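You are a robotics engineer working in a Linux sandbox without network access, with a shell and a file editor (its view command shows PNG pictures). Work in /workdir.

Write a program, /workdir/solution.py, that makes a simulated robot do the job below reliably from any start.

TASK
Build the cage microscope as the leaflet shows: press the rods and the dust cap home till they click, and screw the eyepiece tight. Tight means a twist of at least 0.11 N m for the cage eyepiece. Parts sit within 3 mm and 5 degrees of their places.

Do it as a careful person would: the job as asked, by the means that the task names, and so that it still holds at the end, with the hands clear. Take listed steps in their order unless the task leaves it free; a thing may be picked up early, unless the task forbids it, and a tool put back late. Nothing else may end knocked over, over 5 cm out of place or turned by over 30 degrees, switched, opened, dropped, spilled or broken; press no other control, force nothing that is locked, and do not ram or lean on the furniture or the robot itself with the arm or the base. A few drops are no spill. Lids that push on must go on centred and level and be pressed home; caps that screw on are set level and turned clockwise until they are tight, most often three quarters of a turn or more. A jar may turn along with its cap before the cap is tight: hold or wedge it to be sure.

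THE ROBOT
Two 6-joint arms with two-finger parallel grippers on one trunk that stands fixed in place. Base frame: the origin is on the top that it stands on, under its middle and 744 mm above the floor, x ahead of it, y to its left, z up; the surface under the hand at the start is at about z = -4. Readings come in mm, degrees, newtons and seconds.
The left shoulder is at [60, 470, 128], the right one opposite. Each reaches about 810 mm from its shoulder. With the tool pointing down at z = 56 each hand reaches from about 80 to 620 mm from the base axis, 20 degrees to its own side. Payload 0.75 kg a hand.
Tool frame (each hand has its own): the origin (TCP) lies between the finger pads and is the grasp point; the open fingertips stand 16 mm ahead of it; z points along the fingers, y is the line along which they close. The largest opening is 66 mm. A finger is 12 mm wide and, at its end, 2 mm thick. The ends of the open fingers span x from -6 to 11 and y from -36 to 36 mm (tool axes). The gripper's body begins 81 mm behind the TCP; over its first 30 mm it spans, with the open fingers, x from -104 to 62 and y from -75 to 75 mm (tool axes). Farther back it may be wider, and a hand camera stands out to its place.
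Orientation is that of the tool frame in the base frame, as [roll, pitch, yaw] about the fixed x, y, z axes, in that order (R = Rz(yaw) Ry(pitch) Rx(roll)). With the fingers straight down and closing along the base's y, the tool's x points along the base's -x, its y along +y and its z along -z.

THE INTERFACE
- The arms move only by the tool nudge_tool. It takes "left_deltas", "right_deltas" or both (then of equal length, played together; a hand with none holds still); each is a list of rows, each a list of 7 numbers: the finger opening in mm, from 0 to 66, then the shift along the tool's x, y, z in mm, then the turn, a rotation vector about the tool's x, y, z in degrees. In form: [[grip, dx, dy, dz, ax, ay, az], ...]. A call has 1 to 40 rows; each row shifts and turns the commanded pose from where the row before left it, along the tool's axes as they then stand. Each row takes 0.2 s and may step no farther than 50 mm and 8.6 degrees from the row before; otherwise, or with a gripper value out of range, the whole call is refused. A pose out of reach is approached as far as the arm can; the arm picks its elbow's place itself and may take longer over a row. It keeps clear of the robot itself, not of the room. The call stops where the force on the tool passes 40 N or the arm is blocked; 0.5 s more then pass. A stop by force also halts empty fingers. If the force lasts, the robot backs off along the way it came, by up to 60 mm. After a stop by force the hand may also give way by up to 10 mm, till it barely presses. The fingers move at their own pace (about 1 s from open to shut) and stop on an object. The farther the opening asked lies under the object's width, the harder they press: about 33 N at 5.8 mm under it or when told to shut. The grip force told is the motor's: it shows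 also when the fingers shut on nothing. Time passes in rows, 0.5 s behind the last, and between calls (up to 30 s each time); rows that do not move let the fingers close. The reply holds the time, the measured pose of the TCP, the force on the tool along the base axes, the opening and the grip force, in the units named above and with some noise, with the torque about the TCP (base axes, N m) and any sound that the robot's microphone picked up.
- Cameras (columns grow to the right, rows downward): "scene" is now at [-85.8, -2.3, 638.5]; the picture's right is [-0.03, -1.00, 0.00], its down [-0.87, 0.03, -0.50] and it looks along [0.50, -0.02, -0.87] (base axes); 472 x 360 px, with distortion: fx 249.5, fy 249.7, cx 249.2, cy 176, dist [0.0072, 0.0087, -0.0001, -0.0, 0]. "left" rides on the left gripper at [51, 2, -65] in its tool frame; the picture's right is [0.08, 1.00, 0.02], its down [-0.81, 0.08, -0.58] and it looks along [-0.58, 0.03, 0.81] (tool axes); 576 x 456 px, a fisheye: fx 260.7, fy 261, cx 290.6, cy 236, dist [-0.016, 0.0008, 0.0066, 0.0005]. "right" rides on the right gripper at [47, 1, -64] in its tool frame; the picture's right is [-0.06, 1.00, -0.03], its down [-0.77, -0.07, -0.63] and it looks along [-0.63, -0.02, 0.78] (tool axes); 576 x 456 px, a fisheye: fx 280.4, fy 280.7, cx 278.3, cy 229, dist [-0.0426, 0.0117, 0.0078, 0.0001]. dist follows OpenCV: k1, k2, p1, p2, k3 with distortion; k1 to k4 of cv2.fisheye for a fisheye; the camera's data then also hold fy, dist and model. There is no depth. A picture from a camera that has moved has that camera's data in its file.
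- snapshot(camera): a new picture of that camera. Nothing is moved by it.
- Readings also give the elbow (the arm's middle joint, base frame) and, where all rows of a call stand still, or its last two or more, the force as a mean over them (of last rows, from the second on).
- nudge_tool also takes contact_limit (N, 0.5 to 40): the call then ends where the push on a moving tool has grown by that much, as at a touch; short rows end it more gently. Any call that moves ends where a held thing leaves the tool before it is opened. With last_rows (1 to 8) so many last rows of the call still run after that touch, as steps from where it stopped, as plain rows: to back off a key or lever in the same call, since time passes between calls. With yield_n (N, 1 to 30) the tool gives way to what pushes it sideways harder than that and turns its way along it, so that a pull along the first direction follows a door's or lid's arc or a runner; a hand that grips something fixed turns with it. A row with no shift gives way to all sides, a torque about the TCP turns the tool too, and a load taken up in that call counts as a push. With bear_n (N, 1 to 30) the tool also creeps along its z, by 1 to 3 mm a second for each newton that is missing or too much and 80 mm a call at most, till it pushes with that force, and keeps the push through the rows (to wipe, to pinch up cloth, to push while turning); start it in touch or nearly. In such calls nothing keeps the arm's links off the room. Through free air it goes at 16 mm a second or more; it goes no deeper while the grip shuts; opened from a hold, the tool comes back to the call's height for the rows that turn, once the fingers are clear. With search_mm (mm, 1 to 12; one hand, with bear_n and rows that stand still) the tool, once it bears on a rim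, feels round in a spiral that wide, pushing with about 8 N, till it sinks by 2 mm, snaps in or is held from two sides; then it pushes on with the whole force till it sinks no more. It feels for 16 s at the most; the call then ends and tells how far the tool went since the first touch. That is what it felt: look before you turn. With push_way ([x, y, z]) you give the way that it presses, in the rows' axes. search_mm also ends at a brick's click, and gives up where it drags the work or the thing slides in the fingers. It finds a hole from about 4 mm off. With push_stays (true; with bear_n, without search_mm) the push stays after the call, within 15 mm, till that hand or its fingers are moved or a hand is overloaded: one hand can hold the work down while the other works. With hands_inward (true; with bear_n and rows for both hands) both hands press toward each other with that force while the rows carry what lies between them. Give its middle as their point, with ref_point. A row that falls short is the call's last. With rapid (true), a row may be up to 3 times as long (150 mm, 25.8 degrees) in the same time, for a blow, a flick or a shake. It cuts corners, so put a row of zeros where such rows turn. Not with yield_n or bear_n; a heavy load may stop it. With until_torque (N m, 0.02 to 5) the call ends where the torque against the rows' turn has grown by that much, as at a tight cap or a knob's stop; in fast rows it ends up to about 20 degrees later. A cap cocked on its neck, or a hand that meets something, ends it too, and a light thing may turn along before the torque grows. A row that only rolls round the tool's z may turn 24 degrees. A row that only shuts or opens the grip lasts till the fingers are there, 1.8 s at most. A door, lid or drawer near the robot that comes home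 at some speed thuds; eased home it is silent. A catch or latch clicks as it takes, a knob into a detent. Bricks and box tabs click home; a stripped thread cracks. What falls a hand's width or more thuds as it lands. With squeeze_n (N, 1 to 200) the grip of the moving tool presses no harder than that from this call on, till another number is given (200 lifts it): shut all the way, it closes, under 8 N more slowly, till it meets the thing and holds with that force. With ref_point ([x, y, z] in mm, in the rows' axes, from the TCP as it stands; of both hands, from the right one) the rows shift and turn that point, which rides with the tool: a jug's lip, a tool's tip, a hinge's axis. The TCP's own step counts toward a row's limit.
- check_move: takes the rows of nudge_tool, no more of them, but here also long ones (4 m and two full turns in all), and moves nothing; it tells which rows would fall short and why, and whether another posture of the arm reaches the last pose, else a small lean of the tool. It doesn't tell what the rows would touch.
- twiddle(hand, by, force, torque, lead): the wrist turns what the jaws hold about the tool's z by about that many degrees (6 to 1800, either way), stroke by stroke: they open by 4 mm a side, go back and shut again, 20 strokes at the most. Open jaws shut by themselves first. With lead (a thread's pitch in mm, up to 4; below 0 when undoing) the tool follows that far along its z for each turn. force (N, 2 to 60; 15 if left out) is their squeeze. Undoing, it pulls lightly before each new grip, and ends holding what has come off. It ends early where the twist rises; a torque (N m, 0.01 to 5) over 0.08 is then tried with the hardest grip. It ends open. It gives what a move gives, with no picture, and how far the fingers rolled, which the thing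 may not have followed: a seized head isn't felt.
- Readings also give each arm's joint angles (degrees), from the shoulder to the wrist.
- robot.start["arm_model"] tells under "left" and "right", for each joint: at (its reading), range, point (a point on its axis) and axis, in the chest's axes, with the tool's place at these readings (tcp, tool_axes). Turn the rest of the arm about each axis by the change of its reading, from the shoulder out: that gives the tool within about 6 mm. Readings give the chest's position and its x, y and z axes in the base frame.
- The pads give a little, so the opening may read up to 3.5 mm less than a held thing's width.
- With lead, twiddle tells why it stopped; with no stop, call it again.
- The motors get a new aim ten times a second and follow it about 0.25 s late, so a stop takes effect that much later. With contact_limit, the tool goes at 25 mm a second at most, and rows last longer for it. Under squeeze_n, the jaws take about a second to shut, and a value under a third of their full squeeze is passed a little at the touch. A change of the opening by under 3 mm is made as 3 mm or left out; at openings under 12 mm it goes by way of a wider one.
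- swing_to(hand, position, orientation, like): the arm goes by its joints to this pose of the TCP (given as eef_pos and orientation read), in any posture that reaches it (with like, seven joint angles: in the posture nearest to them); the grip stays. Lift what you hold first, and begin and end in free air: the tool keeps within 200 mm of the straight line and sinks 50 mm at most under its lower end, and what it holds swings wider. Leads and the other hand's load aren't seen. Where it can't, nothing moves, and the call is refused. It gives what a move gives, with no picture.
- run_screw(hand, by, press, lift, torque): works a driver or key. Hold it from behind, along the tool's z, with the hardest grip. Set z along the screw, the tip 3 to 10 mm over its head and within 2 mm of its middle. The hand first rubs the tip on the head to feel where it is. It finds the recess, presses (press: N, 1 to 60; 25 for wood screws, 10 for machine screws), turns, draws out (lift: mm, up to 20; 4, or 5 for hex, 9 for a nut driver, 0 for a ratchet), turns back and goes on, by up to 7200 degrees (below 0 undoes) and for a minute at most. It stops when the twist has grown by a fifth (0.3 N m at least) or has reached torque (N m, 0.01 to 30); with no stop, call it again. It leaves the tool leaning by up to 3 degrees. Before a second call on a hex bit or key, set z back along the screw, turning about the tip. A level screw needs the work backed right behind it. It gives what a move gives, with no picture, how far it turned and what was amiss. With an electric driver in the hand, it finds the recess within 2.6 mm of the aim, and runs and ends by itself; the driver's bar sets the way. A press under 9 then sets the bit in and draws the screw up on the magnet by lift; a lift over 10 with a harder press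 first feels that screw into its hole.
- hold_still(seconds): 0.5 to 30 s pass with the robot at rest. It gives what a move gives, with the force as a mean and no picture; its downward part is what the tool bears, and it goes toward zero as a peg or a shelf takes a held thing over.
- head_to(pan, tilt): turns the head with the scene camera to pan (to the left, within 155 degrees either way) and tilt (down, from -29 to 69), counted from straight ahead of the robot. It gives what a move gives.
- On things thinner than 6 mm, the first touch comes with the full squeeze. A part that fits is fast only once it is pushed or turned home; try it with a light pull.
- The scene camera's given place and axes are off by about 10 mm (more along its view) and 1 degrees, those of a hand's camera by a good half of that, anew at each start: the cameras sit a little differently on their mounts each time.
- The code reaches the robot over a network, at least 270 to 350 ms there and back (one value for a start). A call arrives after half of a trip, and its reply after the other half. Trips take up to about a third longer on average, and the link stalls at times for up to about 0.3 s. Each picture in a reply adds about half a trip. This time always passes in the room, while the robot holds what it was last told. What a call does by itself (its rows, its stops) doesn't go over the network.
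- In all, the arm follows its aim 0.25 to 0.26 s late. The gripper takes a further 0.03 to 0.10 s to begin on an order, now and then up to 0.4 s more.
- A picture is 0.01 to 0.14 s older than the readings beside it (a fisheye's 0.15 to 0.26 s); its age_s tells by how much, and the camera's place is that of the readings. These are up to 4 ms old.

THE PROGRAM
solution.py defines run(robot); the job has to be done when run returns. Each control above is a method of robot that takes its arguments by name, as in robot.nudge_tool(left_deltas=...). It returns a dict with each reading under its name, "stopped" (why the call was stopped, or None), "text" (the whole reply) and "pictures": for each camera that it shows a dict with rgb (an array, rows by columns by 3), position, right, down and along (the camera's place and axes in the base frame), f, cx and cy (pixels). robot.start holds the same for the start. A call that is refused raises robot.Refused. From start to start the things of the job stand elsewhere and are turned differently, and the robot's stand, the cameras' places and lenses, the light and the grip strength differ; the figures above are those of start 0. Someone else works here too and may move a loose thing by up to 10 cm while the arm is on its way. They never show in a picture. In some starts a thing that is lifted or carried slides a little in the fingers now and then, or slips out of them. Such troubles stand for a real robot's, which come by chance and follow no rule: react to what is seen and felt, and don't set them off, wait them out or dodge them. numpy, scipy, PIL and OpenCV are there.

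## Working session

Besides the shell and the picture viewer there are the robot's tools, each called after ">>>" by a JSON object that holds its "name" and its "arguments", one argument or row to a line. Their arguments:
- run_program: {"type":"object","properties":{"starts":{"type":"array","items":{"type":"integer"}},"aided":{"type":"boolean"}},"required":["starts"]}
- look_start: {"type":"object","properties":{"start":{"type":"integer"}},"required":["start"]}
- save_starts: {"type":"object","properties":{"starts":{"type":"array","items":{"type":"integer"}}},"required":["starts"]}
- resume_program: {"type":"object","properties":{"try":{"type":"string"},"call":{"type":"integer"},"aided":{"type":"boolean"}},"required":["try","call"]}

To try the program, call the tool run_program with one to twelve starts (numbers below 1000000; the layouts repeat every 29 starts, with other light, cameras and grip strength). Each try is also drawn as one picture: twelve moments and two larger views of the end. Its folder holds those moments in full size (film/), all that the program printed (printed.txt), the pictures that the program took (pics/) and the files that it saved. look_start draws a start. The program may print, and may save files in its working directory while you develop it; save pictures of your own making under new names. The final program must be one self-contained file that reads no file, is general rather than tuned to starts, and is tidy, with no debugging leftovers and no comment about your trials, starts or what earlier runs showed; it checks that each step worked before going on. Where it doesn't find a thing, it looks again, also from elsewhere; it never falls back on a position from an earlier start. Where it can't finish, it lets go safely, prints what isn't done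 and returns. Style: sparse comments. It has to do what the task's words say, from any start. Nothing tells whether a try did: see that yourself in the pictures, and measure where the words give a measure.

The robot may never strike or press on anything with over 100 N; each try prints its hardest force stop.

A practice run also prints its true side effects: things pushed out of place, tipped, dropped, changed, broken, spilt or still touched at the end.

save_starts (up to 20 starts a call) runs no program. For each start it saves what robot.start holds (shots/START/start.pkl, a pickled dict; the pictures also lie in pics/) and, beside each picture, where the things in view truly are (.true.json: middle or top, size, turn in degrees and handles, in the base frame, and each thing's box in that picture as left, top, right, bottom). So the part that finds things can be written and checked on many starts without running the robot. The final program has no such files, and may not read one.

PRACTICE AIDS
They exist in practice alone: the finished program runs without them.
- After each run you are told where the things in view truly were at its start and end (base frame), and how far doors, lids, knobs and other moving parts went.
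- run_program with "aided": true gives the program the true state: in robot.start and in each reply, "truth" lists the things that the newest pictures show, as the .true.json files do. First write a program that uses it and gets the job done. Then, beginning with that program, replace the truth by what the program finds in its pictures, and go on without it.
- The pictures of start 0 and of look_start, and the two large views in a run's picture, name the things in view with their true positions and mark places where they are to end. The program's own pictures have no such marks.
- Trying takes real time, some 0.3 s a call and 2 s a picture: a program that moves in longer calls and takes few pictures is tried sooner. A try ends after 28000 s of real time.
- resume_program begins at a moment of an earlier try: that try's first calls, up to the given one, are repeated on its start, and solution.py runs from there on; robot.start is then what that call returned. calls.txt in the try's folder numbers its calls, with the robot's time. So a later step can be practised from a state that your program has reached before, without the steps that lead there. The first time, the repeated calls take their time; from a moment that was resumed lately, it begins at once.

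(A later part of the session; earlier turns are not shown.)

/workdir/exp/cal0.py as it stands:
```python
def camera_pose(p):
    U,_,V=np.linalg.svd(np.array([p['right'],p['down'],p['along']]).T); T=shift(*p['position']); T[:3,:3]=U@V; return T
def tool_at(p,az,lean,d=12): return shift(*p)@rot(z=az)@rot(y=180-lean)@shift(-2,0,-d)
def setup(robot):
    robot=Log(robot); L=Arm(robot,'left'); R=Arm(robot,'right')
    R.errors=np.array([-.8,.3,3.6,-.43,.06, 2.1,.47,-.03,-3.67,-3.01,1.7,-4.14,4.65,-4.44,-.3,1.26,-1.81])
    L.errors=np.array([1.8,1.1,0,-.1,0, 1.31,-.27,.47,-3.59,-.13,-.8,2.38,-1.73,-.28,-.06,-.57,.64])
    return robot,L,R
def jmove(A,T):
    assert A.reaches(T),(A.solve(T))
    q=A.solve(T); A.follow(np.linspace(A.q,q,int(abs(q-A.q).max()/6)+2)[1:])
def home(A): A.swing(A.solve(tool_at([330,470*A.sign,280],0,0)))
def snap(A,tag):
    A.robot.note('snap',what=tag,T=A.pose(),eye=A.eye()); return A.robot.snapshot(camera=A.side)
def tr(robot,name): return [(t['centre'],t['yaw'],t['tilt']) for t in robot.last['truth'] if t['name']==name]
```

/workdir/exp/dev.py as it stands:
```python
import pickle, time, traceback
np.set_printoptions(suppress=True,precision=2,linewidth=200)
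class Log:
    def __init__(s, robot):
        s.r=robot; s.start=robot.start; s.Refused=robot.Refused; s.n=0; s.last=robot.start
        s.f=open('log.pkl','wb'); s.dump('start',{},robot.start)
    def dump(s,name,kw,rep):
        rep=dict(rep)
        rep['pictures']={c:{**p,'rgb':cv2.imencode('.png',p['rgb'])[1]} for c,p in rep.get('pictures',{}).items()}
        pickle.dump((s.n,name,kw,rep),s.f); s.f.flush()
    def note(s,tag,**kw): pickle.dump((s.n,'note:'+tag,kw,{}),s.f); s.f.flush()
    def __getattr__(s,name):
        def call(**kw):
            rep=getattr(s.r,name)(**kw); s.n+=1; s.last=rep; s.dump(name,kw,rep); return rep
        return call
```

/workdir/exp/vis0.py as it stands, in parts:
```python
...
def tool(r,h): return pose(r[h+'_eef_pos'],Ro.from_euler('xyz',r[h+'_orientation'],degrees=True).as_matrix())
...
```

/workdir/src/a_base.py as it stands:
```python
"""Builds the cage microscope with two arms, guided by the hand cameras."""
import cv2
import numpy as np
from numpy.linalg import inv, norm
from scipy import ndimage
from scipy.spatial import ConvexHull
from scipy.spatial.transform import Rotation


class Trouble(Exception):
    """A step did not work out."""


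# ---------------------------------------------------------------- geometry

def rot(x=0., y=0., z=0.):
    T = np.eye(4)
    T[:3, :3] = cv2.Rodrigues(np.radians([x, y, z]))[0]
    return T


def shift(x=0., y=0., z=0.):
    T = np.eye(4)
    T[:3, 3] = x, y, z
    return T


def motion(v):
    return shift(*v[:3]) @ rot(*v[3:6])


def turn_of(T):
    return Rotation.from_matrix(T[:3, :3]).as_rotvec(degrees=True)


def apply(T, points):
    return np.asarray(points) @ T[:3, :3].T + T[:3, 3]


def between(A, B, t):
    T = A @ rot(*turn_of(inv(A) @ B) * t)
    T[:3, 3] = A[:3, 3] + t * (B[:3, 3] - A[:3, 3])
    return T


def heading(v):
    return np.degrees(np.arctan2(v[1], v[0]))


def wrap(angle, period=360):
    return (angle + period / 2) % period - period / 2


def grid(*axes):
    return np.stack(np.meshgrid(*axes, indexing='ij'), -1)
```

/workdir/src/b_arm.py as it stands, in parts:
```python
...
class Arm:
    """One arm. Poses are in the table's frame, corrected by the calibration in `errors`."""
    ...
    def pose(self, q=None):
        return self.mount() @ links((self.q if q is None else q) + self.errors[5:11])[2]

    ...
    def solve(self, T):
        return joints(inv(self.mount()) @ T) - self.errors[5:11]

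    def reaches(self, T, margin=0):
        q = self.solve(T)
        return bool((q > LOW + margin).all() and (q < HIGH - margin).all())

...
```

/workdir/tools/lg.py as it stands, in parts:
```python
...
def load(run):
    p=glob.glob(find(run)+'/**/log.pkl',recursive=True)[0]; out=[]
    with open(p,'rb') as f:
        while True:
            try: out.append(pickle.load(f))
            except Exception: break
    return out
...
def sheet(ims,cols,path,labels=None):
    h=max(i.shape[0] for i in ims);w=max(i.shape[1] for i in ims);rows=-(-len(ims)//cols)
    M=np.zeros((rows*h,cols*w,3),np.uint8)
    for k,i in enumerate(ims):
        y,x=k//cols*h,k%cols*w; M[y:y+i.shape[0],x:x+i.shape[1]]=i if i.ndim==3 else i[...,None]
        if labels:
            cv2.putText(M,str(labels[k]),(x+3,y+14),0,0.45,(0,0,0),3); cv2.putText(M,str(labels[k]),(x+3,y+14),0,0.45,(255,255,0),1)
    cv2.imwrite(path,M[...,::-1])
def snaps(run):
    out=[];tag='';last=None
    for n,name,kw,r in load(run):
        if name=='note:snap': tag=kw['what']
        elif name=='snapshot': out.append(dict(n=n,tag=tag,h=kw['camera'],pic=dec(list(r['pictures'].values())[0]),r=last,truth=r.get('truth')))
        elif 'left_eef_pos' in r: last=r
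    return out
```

View /workdir/v/a.png

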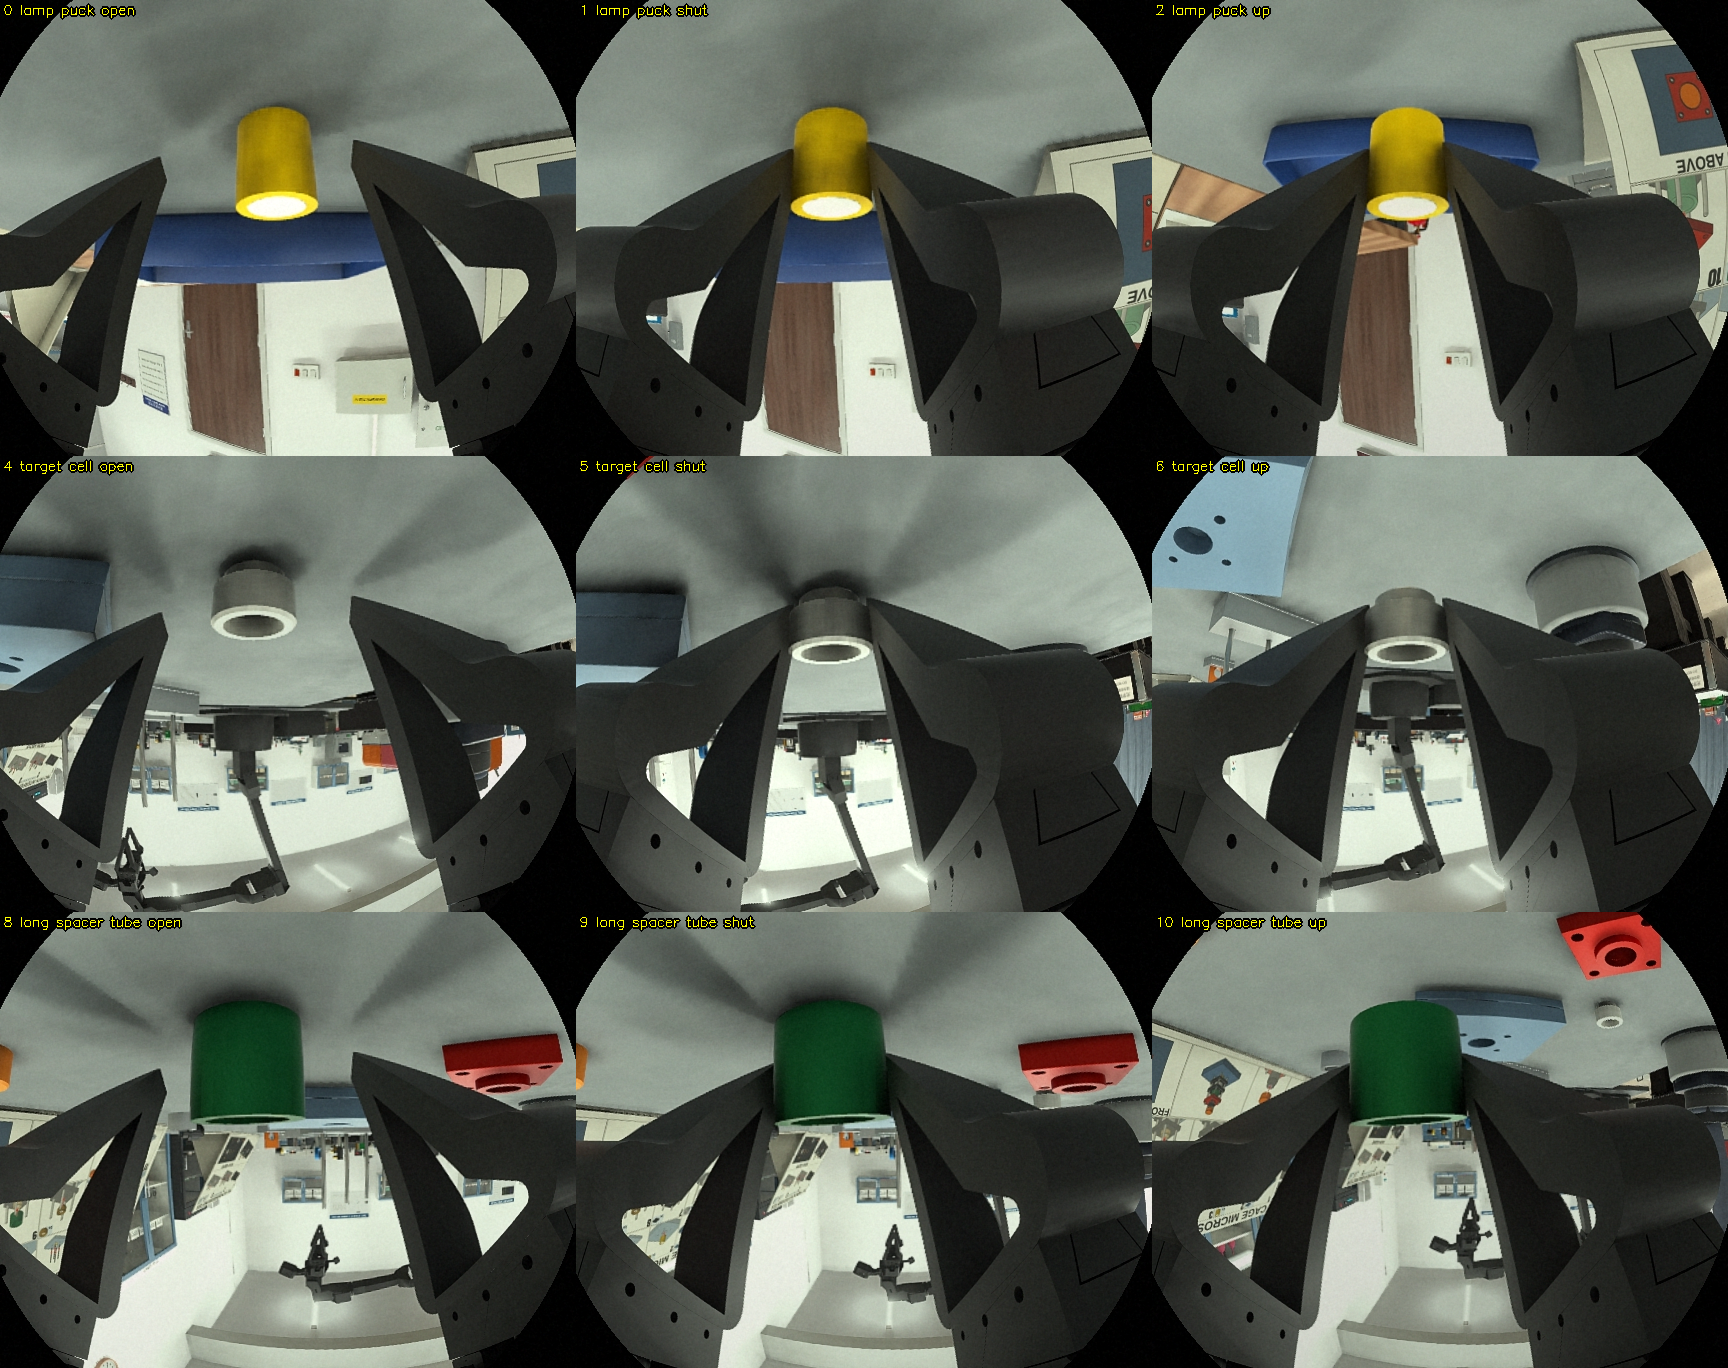

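```bash
cd /workdir && cat tools/t8.py && python3 tools/t8.py 10 left 0 4 && python3 tools/t8.py 10 left 165 195; grep -n -i "stop" runs/010_start0/calls.txt | head; cat runs/010_start0/printed.txt | tail -40
```

```text
import sys; sys.path[:0]=['tools','exp']
from lg import *; from vis0 import *
np.set_printoptions(suppress=True,precision=2,linewidth=200,sign=' ',floatmode='fixed')
C={};H=sys.argv[2];a,b=int(sys.argv[3]),int(sys.argv[4])
for n,name,kw,r in load(sys.argv[1]):
    if name=='start':
        C={h:tool(r,h) for h in('left','right')}; st=r
    if name=='swing_to': C[kw['hand']]=pose(kw['position'],Ro.from_euler('xyz',kw['orientation'],degrees=True).as_matrix())
    if name=='nudge_tool':
        for h in C:
            for row in kw.get(h+'_deltas',[]): C[h]=C[h]@p6(np.array(row[1:]))
            if h+'_deltas' in kw and h==H and a<=n<=b:
                q=ik(tool(r,h),h); print(n,len(kw[h+'_deltas']),r['time_s'],q,ik(C[h],h)-q,[(k,r[k]) for k in r if k not in st and 'mean' not in k and 'allow' not in k])
169 20 264.6 [-35.62  27.80  68.13 -41.71  56.77  67.95] [-0.15 -0.91 -0.75 -0.20 -0.10  0.30] [('stops so far', '2, the hardest at 43 N')]
170 8 267.1 [-35.47  37.92  81.42 -57.47  42.57  92.36] [ 0.34 -1.11  1.04 -1.23 -0.32  1.34] [('stops so far', '2, the hardest at 43 N')]
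171 7 269.3 [-35.48  41.31  82.18 -61.90  40.85  98.15] [ 0.21 -1.16  1.10 -1.03 -0.37  1.18] [('stops so far', '2, the hardest at 43 N')]
172 2 270.5 [-35.50  41.30  82.24 -62.52  40.41  98.76] [ 0.34 -2.11  0.48 -0.40  0.07  0.57] [('stops so far', '2, the hardest at 43 N')]
173 2 271.7 [-35.46  41.35  82.62 -62.77  40.42  99.23] [ 0.31 -2.45  0.62 -0.15  0.06  0.10] [('stops so far', '2, the hardest at 43 N')]
174 2 272.9 [-35.48  41.27  82.70 -61.77  40.65  98.35] [ 0.02 -2.51  0.54 -1.15 -0.18  0.98] [('stops so far', '2, the hardest at 43 N')]
175 2 274.2 [-35.46  41.32  82.51 -62.05  40.88  98.48] [-0.02 -2.64  0.47 -0.87 -0.40  0.85] [('stops so far', '2, the hardest at 43 N')]
176 2 275.4 [-35.49  41.33  82.47 -62.41  40.56  98.84] [ 0.35 -2.71  0.58 -0.51 -0.08  0.49] [('stops so far', '2, the hardest at 43 N')]
177 2 276.6 [-35.48  40.99  82.73 -62.49  40.62  98.85] [ 0.36 -2.64  0.70 -0.44 -0.14  0.48] [('stops so far', '2, the hardest at 43 N')]
178 2 277.9 [-35.31  40.98  82.76 -62.85  40.62  99.37] [ 0.27 -1.24  0.47 -0.08 -0.14 -0.04] [('stops so far', '2, the hardest at 43 N')]
179 2 279.1 [-35.39  40.96  82.96 -62.43  40.36  98.99] [-0.26 -1.23  0.50 -0.50  0.12  0.34] [('stops so far', '2, the hardest at 43 N')]
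180 2 280.4 [-35.38  40.99  82.93 -62.55  40.49  99.09] [-0.38 -1.28  0.35 -0.37 -0.01  0.24] [('stops so far', '2, the hardest at 43 N')]
181 2 281.7 [-35.37  40.99  82.93 -62.71  40.50  99.21] [-0.40 -1.25  0.44 -0.21 -0.02  0.11] [('stops so far', '2, the hardest at 43 N')]
182 2 282.9 [-35.45  40.99  82.91 -62.17  40.75  98.89] [-0.37 -1.25  0.62 -0.75 -0.28  0.43] [('stops so far', '2, the hardest at 43 N')]
183 2 284.1 [-35.39  40.95  82.98 -62.32  40.85  98.92] [ 0.24 -1.20  0.44 -0.60 -0.37  0.41] [('stops so far', '2, the hardest at 43 N')]
184 2 285.4 [-35.38  41.36  82.70 -62.46  40.68  98.90] [-0.02 -0.86 -0.25 -0.47 -0.20  0.42] [('stops so far', '2, the hardest at 43 N')]
185 2 286.6 [-35.44  41.42  82.60 -62.67  40.23  98.86] [-0.24 -2.27  0.37 -0.25  0.25  0.47] [('stops so far', '2, the hardest at 43 N')]
186 2 287.9 [-35.54  41.40  82.60 -61.99  40.44  98.42] [-0.23 -2.56  0.78 -0.94  0.03  0.91] [('stops so far', '2, the hardest at 43 N')]
187 2 289.2 [-35.52  41.26  82.72 -62.10  40.56  98.57] [ 0.27 -2.50  0.49 -0.82 -0.08  0.76] [('stops so far', '2, the hardest at 43 N')]
188 2 290.6 [-35.52  41.27  82.73 -62.25  40.62  98.55] [ 0.31 -2.32  0.57 -0.68 -0.14  0.78] [('stops so far', '2, the hardest at 43 N')]
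189 2 291.8 [-35.44  41.27  82.72 -62.24  40.61  98.53] [ 0.31 -2.45  0.70 -0.68 -0.13  0.79] [('stops so far', '2, the hardest at 43 N')]
190 2 293.1 [-35.45  41.25  82.97 -62.66  40.46  99.10] [ 0.01 -2.58  0.58 -0.26  0.02  0.23] [('stops so far', '2, the hardest at 43 N')]
191 2 294.4 [-35.44  41.09  83.05 -62.43  40.46  98.95] [-0.00 -2.61  0.39 -0.49  0.02  0.37] [('stops so far', '2, the hardest at 43 N')]
193 2 296.7 [-35.42  41.08  82.95 -62.31  40.60  98.88] [-0.03 -2.60  0.49 -0.62 -0.12  0.45] [('stops so far', '2, the hardest at 43 N')]
195 8 299.7 [-35.43  34.00  79.09 -52.54  46.21  85.47] [-0.09 -2.72  0.13 -0.29 -0.54 -0.05] [('stops so far', '2, the hardest at 43 N')]
    jmove(A,shift(z=190)@T); A.move(shift(z=35)@T,25); A.move(shift(z=3)@T,6); n=robot.n; e=A.settle(T,within=.35,tries=20); print('settle',e,robot.n-n,turn_of(inv(T)@A.pose()))
                                                                                            ~~~~~~~~^^^^^^^^^^^^^^^^^^^^^^^
  File "solution.py", line 200, in settle
    self.send([np.r_[(before + sag)[:3] + step + way * friction[:3] * .85 + urge, self.aim[3:]]], 1)
    ~~~~~~~~~^^^^^^^^^^^^^^^^^^^^^^^^^^^^^^^^^^^^^^^^^^^^^^^^^^^^^^^^^^^^^^^^^^^^^^^^^^^^^^^^^^^^^^^
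  File "solution.py", line 150, in send
    raise Trouble(self.reply['stopped'])
<run_path>.Trouble: stopped in row 2 (right hand): the force on the tool passed its limit at 42 N (the readings are from after the stop); the commanded pose is now the measured one
== cage plate [ 72.54  -0.26 136.31   3.75  46.08 -12.12]
Traceback (most recent call last):
  File "solution.py", line 242, in run
    jmove(A,shift(z=190)@T); A.move(shift(z=35)@T,25); A.move(shift(z=3)@T,6); n=robot.n; e=A.settle(T,within=.35,tries=20); print('settle',e,robot.n-n,turn_of(inv(T)@A.pose()))
                                                                                            ~~~~~~~~^^^^^^^^^^^^^^^^^^^^^^^
  File "solution.py", line 200, in settle
    self.send([np.r_[(before + sag)[:3] + step + way * friction[:3] * .85 + urge, self.aim[3:]]], 1)
    ~~~~~~~~~^^^^^^^^^^^^^^^^^^^^^^^^^^^^^^^^^^^^^^^^^^^^^^^^^^^^^^^^^^^^^^^^^^^^^^^^^^^^^^^^^^^^^^^
  File "solution.py", line 150, in send
    raise Trouble(self.reply['stopped'])
<run_path>.Trouble: stopped in row 2 (right hand): the force on the tool passed its limit at 43 N (the readings are from after the stop); the commanded pose is now the measured one
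== short spacer tube [-35.43  40.97  83.38 -63.01  40.41  99.62]
settle 0.7311818892162716 20 [ 0.    0.23 -0.09]
opening 36.0 [37.0, 37.0, 21.0] [([479.0, 37.0, 7.0], -81.0, 0)]
[([480.0, 35.0, 87.0], -81.0, 0)] [ 1.91 -2.33 79.61]
[([481.0, 36.0, 136.0], -80.0, 35)]
settle 2.1753360262314105 20
[([480.0, 36.0, 7.0], -81.0, 0)]
== objective cell [-43.38  35.31  91.49 -58.2   36.62  95.22]
settle 8.829972657781637 20 [-1.36 -1.41 -3.29]
opening 24.2 [26.0, 26.0, 19.0] [([408.0, 15.0, 6.0], -142.0, 0)]
[([404.0, 7.0, 86.0], -144.0, 1)] [ 2.4  -1.65 76.94]
[([405.0, 7.0, 142.0], -149.0, 35)]
settle 0.10736960124344341 12
[([403.0, 8.0, 6.0], -145.0, 0)]
== cage eyepiece [-34.51  51.    48.63   3.67  80.35  18.59]
settle 6.06432683305591 20 [-0.05 -0.27  0.19]
opening 29.6 [31.0, 31.0, 41.0] [([535.0, 164.0, 12.0], 37.0, 90)]
[([531.0, 167.0, 92.0], 33.0, 91)] [ 2.37 -1.41 79.67]
[([530.0, 167.0, 142.0], 116.0, 56)]
settle 1.9923666808240825 20
[([530.0, 167.0, 12.0], 38.0, 90)]
```

```bash
cd /workdir && python3 - <<'EOF'
import sys; sys.path[:0]=['tools','exp']
from lg import *
last=None
for n,name,kw,r in load(10):
    if 'left_eef_pos' in r and n<170:
        p=np.array(r['left_eef_pos']); f=np.array(r['left_contact_force'])
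        if last is None or np.linalg.norm(p-last[0])>.5 or np.linalg.norm(f-last[1])>2.5 or r['stopped']: print(n,name,p,f,r['stopped'])
        last=p,f
    if n in (1,12,13) and 'text' in r: print(r['text'])
EOF
```

```text
0 start [349.  230.6 254.3] [ 0.2 -0.5  0.1] None
1 swing_to [334.9 472.6 290.1] [ 3.8 -1.5  1.8] None
time_s: 1.7
left_eef_pos: [334.9, 472.6, 290.1]
left_orientation: [176.4, 0.3, 178.6]
left_contact_force: [3.8, -1.5, 1.8]
left_wrist_torque: [-0.08, -0.02, 0.03]
left_opening: 66.0
left_gripper_force: 0.2
left_joint angles: [2.0, -15.1, 0.0, 94.4, -3.7, 100.6, -0.1]
left_elbow: [38.9, 471.0, 432.9]
right_eef_pos: [280.6, -56.5, 265.7]
right_orientation: [-178.9, -0.8, -179.4]
right_contact_force: [0.4, 3.8, 2.2]
right_wrist_torque: [-0.07, -0.01, -0.01]
right_opening: 66.0
right_gripper_force: 0.1
right_joint angles: [61.8, 27.1, 0.0, 44.0, 0.2, 110.2, 61.2]
right_elbow: [148.9, -303.0, 368.1]
chest position: [0.0, 0.0, 127.9]
chest axes: [[1.0, 0.0001, 0.0], [-0.0001, 1.0, 0.0], [0.0, 0.0, 1.0]]
head pan, tilt: [-1.8, 60.0]
2 swing_to [334.3 473.1 289.7] [ 4.1 -1.1  2.1] None
taken
time_s: 22.0
left_eef_pos: [334.3, 473.1, 289.7]
left_orientation: [176.4, 0.3, 178.5]
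left_contact_force: [5.3, -1.5, 2.5]
left_mean force: [4.22, -1.06, 2.68]
left_wrist_torque: [-0.06, -0.04, 0.07]
left_opening: 66.0
left_gripper_force: 0.0
left_joint angles: [2.0, -15.3, 0.0, 94.5, -3.7, 100.6, -0.2]
left_elbow: [38.0, 471.0, 432.9]
right_eef_pos: [503.3, -346.5, 21.7]
right_orientation: [-178.3, 32.7, 146.2]
right_contact_force: [2.0, 2.0, -0.2]
right_mean force: [2.13, 0.53, -1.12]
right_wrist_torque: [-0.08, 0.06, -0.03]
right_opening: 24.2
right_gripper_force: 33.0
right_joint angles: [27.8, 23.0, 0.0, 106.5, -44.3, 44.4, 92.8]
right_elbow: [212.0, -390.0, 381.1]
right joints allow a turn about the tool's z of: [80.0, -260.0]
chest position: [0.0, 0.0, 127.9]
chest axes: [[1.0, 0.0, 0.0], [0.0, 1.0, 0.0], [0.0, 0.0, 1.0]]
head pan, tilt: [-1.8, 60.0]
40 nudge_tool [334.2 473.2 289.7] [ 4.1 -1.8  3. ] None
154 nudge_tool [334.1 473.4 289.6] [1.  0.7 0.2] stopped in row 2 (right hand): the force on the tool passed its limit at 42 N (the readings are from after the stop); the commanded pose is now the measured one
168 nudge_tool [334.  473.4 289.6] [ 0.9 -1.7 -0.1] stopped in row 2 (right hand): the force on the tool passed its limit at 43 N (the readings are from after the stop); the commanded pose is now the measured one
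169 nudge_tool [472.7  37.5 199. ] [-6.9  4.7 -0.7] None
```

```bash
cd /workdir && python3 - <<'EOF'
import sys; sys.path[:0]=['tools','exp']
from lg import *
A=snaps(10);B=snaps(9);C=snaps(5)
def crop(s,c=(265,170),h=85,k=2.5): 
    im=s['pic']['rgb']; x,y=c; return cv2.resize(im[max(y-h,0):y+h,x-h:x+h],None,fx=k,fy=k,interpolation=cv2.INTER_CUBIC)
g=lambda im:(255*(im/255.)**.7).astype(np.uint8)
L=[crop(A[4],(255,150),55,3.86),crop(A[12]),crop(A[14]),crop(A[16],(290,200)),crop(A[20],(290,200)),crop(A[22],(290,200)),crop(A[24],(290,200),100,2.12),crop(A[26],(290,200),100,2.12),crop(B[16],(265,170),130,1.63),crop(B[18],(265,170),130,1.63),crop(B[20],(265,170),130,1.63),crop(B[22],(265,170),130,1.63)]
sheet([g(i) for i in L],4,'v/a.png')
sheet([g(C[i]['pic']['rgb']) for i in (6,10,29,31,37,38)],3,'v/b.png')
EOF
```

```text
(no output)
```

View /workdir/v/a.png

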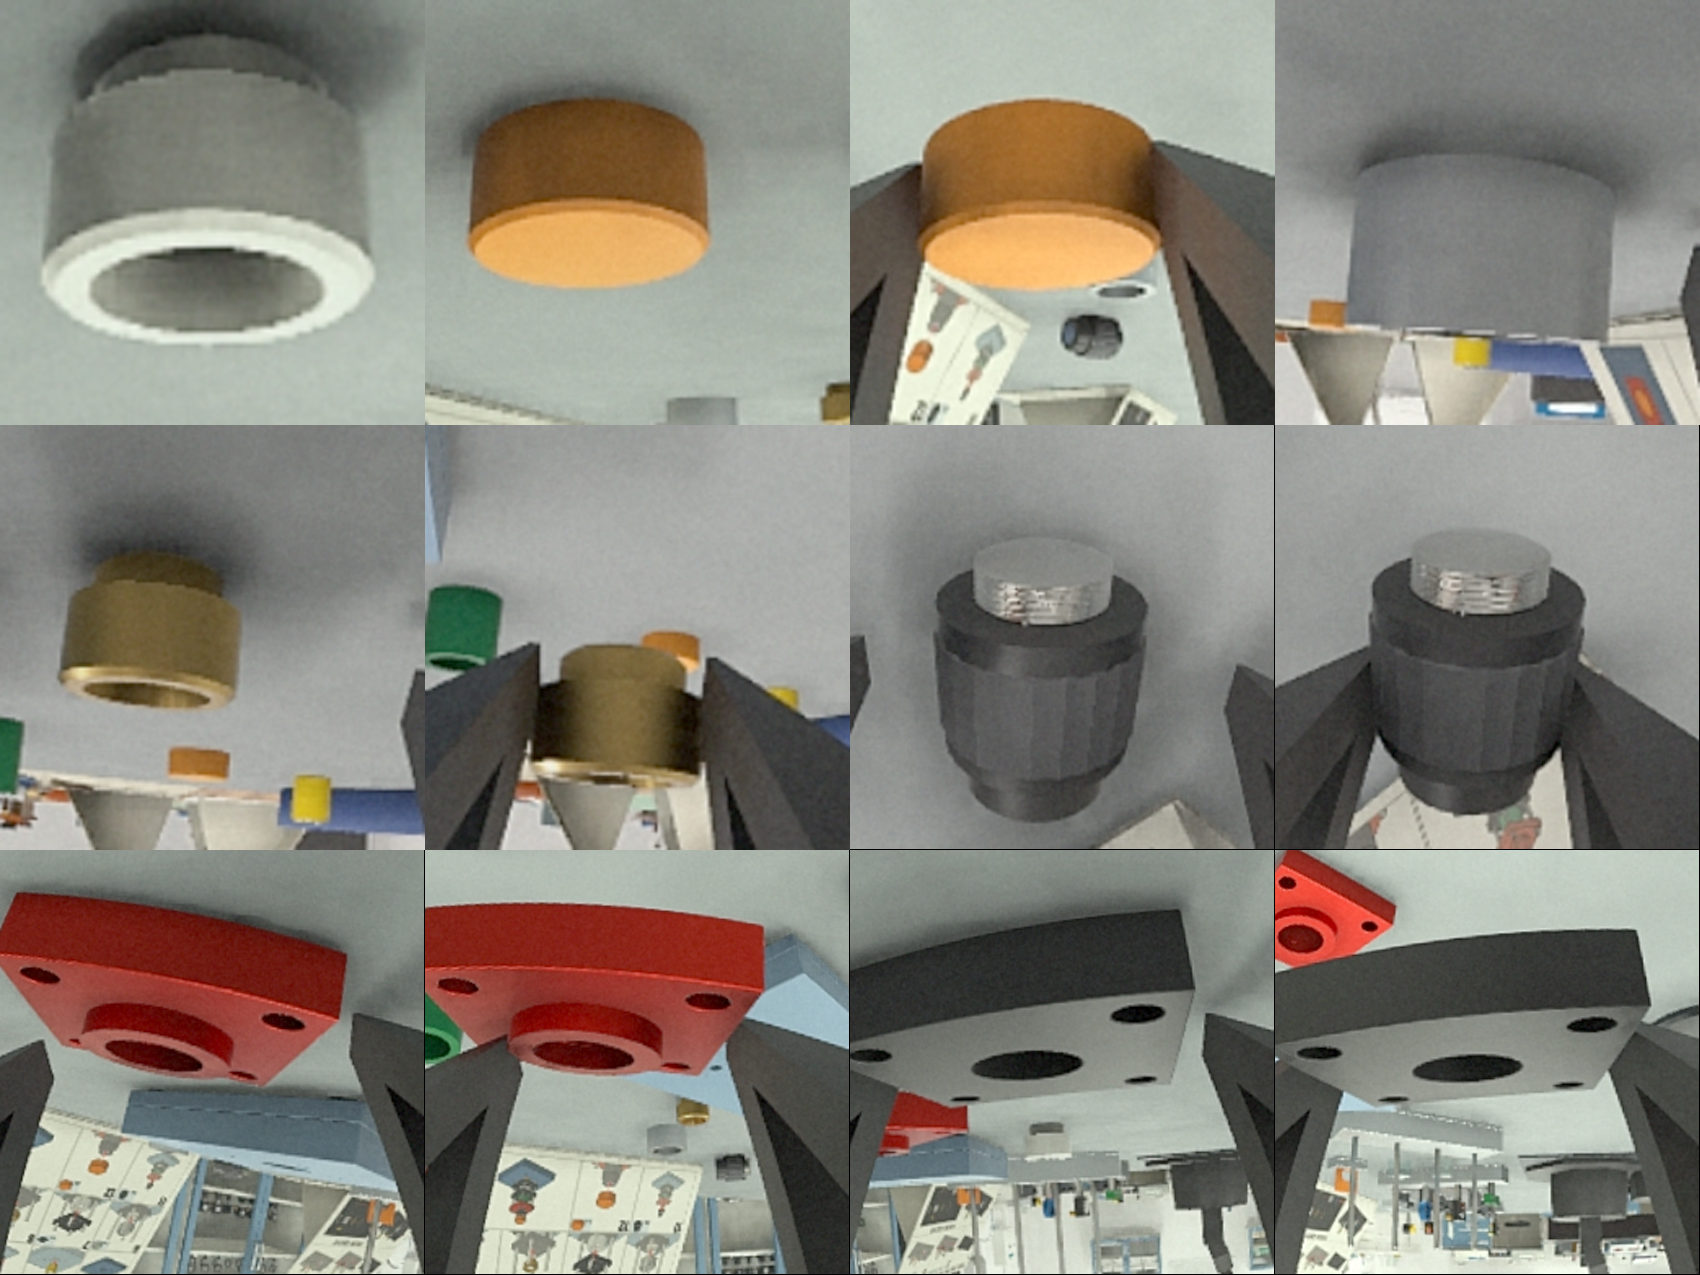

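View /workdir/v/b.png

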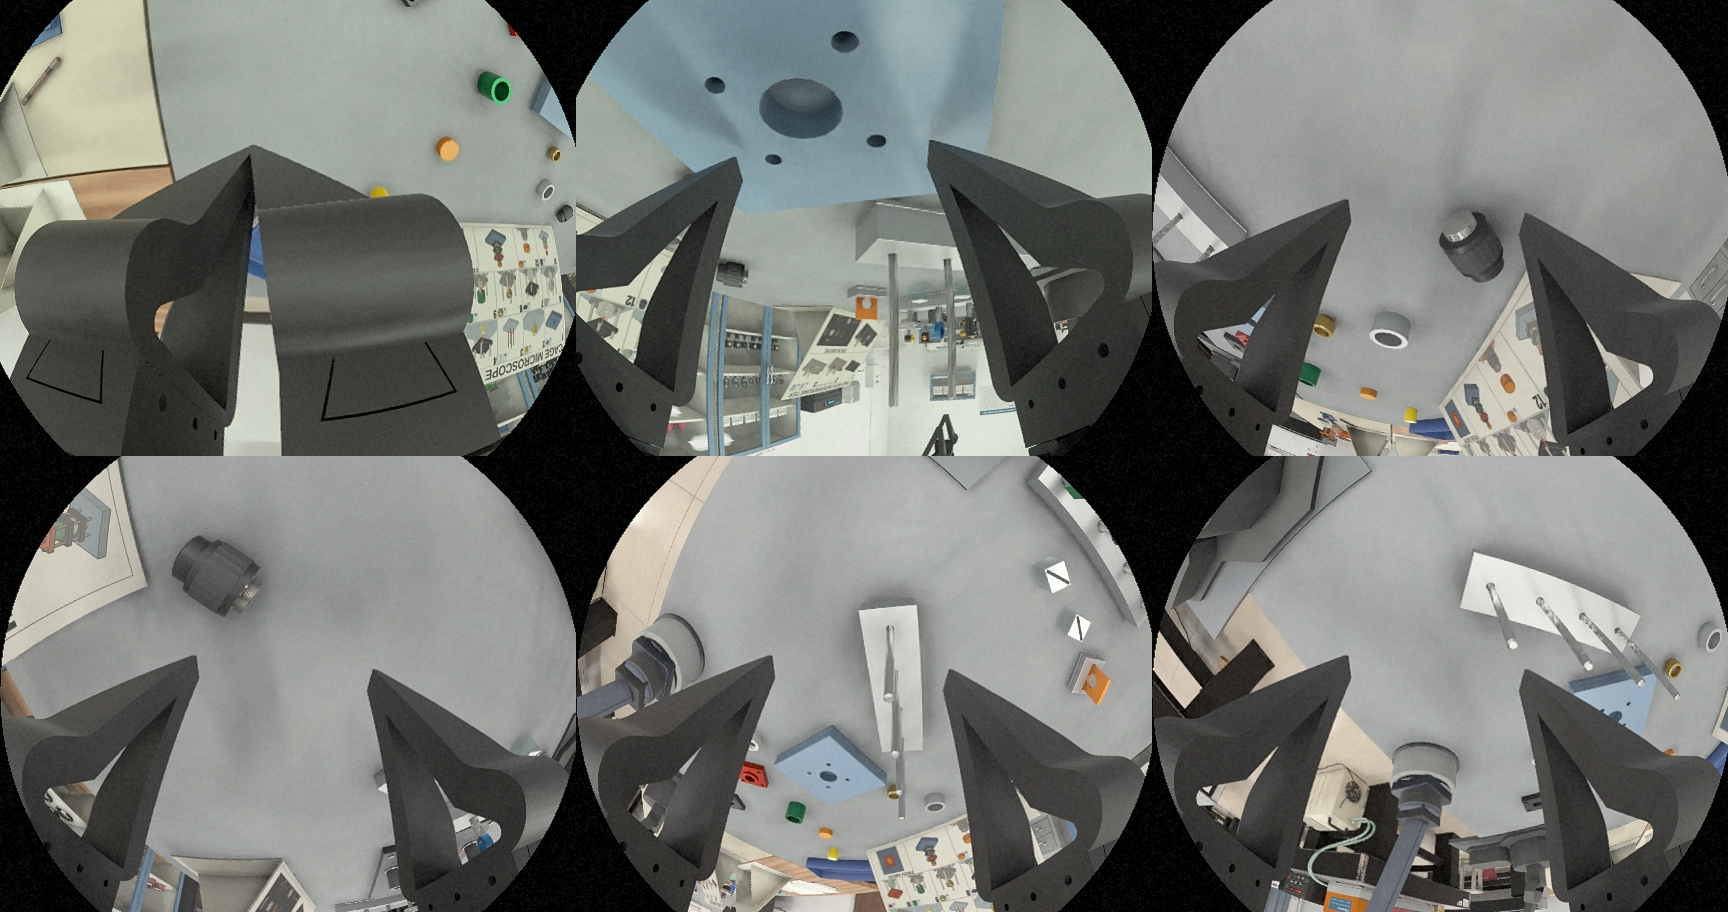

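```bash
cd /workdir && cat > tools/t9.py <<'EOF'
import sys; sys.path[:0]=['tools','exp']
from lg import *; from vis0 import *
np.set_printoptions(suppress=True,precision=3,linewidth=200)
for run,H,hi in (('runs/010_start0','right',150),('runs/008_start1','right',999),('runs/008_start1','left',999),('runs/008_start4','left',999),('runs/008_start5','right',999)):
    C={};X=[];Y=[];X2=[]
    for n,name,kw,r in load(run):
        if name=='swing_to': C[kw['hand']]=pose(kw['position'],Ro.from_euler('xyz',kw['orientation'],degrees=True).as_matrix())
        if name=='nudge_tool' and n<hi:
            for h in C:
                for row in kw.get(h+'_deltas',[]): C[h]=C[h]@p6(np.array(row[1:]))
                if h+'_deltas' in kw and h==H:
                    q=ik(tool(r,h),h); J=jac(q,h); J[:3]*=57.296/1000
                    X.append(J.T@np.r_[r[h+'_contact_force'],r[h+'_wrist_torque']]); Y.append(ik(C[h],h)-q)
    X=np.array(X);Y=np.array(Y)
    if len(X)==0: continue
    k=(X*Y).sum(0)/(Y*Y).sum(0); print(run,H,len(X),k,(X/k-Y).std(0),(X/k-Y).mean(0),abs(X/k-Y).max(0))
EOF
python3 tools/t9.py
```

```text
runs/010_start0 right 131 [-1.143 -3.005 -2.552 -0.48  -2.014 -0.397] [0.375 0.447 0.396 0.74  0.294 0.399] [-0.111  0.75   0.537 -0.268 -0.074  0.082] [1.404 2.101 1.859 2.138 0.914 1.303]
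runs/008_start1 right 56 [-0.552 -0.302 -0.663 -0.133  0.196 -0.121] [0.476 2.533 1.894 1.059 4.731 0.425] [-0.114  0.349  0.641 -0.086 -0.505  0.026] [ 1.199  5.13   4.842  2.795 13.141  1.117]
runs/008_start1 left 56 [-0.373 -0.416 -1.22  -0.232  0.642 -0.086] [0.729 1.997 0.858 0.732 1.428 0.655] [ 0.004  0.087  0.431  0.023  0.162 -0.041] [1.914 5.211 1.877 1.528 4.056 1.779]
runs/008_start4 left 56 [-0.521 -0.402 -0.782 -0.163 -0.084 -0.141] [ 0.57   1.901  1.721  0.993 11.664  0.379] [-0.067  0.304  0.5   -0.117  0.371 -0.003] [ 1.427  3.692  5.525  2.639 33.056  1.126]
runs/008_start5 right 56 [-0.415 -0.317 -1.137 -0.197  0.828 -0.15 ] [0.631 2.539 1.003 0.597 1.221 0.366] [-0.137  0.219  0.534 -0.134  0.096  0.015] [1.84  5.325 2.771 2.079 3.431 1.134]
```

```bash
cd /workdir && cat > exp/e6.py <<'EOF'
VIEWS=[(330,-470,260,0,0),(430,-300,250,20,10),(420,-100,240,60,25),(290,-130,260,0,0),(330,-140,240,-80,25),(170,-210,250,160,0),(200,-200,230,-10,35),(250,-380,230,90,35),(420,-330,240,140,35)]
def run(robot):
    robot=Log(robot); L=Arm(robot,'left'); R=Arm(robot,'right')
    home(L);home(R)
    robot.head_to(pan=0,tilt=60); robot.snapshot(camera='scene')
    for A in (R,L):
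        for x,y,z,az,lean in VIEWS:
            T=tool_at([x,-y*A.sign,z],-az*A.sign,lean)
            jmove(A,T); snap(A,'survey')
        jmove(A,tool_at([330,470*A.sign,280],0,0))
EOF
cat src/a_base.py src/b_arm.py exp/dev.py exp/cal0.py exp/e6.py > solution.py && python3 - <<'EOF'
from solution import *
class F: start=pickle.load(open('shots/0/start.pkl','rb'))
R=Arm(F,'right')
for x,y,z,az,lean in VIEWS:
    T=tool_at([x,y,z],az,lean); print(R.reaches(T),R.solve(T))
for s in range(29):
    st=pickle.load(open(f'shots/{s}/start.pkl','rb')); print(s,st['left_eef_pos'],st['right_eef_pos'],end=';')
EOF
```

```text
True [  0.   -16.18  99.49   0.    96.69   0.  ]
True [25.11  2.69 81.56 -0.89 85.79  5.1 ]
True [ 42.93  14.43  70.76   7.54  70.94 -18.03]
True [ 55.69  11.2   67.83  -0.   100.98  55.69]
True [ 58.54  28.36  49.07 -18.94 120.42 131.46]
True [ 67.47 -14.46  99.82   0.    94.64 -92.53]
True [ 85.67 -12.53 108.89 -34.83  88.03  98.29]
True [ -8.92 -31.85 124.5   34.57  92.92 -98.83]
True [   7.94   19.53   66.67   28.27  115.96 -124.52]
0 [349.0, 230.6, 254.3] [281.1, -57.4, 265.9];1 [281.0, 311.0, 329.4] [394.6, -469.4, 202.0];2 [315.2, 311.7, 244.6] [394.2, -469.9, 201.7];3 [327.0, 133.3, 213.2] [269.0, -102.6, 268.4];4 [282.7, 213.9, 316.7] [347.4, -44.5, 206.1];5 [346.1, 65.1, 209.7] [345.0, -234.6, 211.1];6 [324.6, 138.3, 209.8] [316.0, -154.8, 210.4];7 [301.8, 184.1, 236.7] [339.3, -91.8, 240.3];8 [348.0, 58.5, 228.6] [271.5, -227.1, 317.7];9 [390.7, 422.1, 256.1] [394.6, -469.1, 201.8];10 [325.7, 137.5, 241.2] [330.7, -120.0, 254.2];11 [361.4, 357.4, 255.5] [394.1, -470.4, 201.9];12 [336.0, 249.2, 276.2] [346.7, -54.3, 207.1];13 [298.9, 293.8, 314.6] [286.0, -1.6, 211.3];14 [300.6, 186.4, 300.0] [283.4, -45.0, 243.9];15 [294.4, 197.9, 305.4] [329.1, -123.5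, 207.5];16 [396.1, 471.4, 277.1] [345.5, -417.6, 284.2];17 [306.9, 176.4, 286.2] [276.5, -77.2, 254.0];18 [316.6, 274.3, 326.5] [287.1, -5.1, 211.2];19 [334.3, 109.8, 207.6] [282.3, -213.8, 300.0];20 [332.8, 118.7, 214.6] [262.4, -118.3, 215.4];21 [350.4, 335.2, 289.2] [287.4, 12.9, 208.1];22 [361.0, 210.2, 212.6] [339.8, -86.0, 211.4];23 [286.8, 18.8, 204.9] [282.3, -213.8, 313.2];24 [303.9, 180.8, 251.8] [343.6, -66.7, 204.4];25 [309.0, 173.2, 284.4] [336.0, -100.7, 214.4];26 [314.2, 277.6, 329.1] [276.7, -76.7, 252.4];27 [413.1, 399.9, 229.8] [350.1, -27.8, 206.5];28 [326.8, 490.6, 261.1] [394.6, -470.4, 202.2];
```

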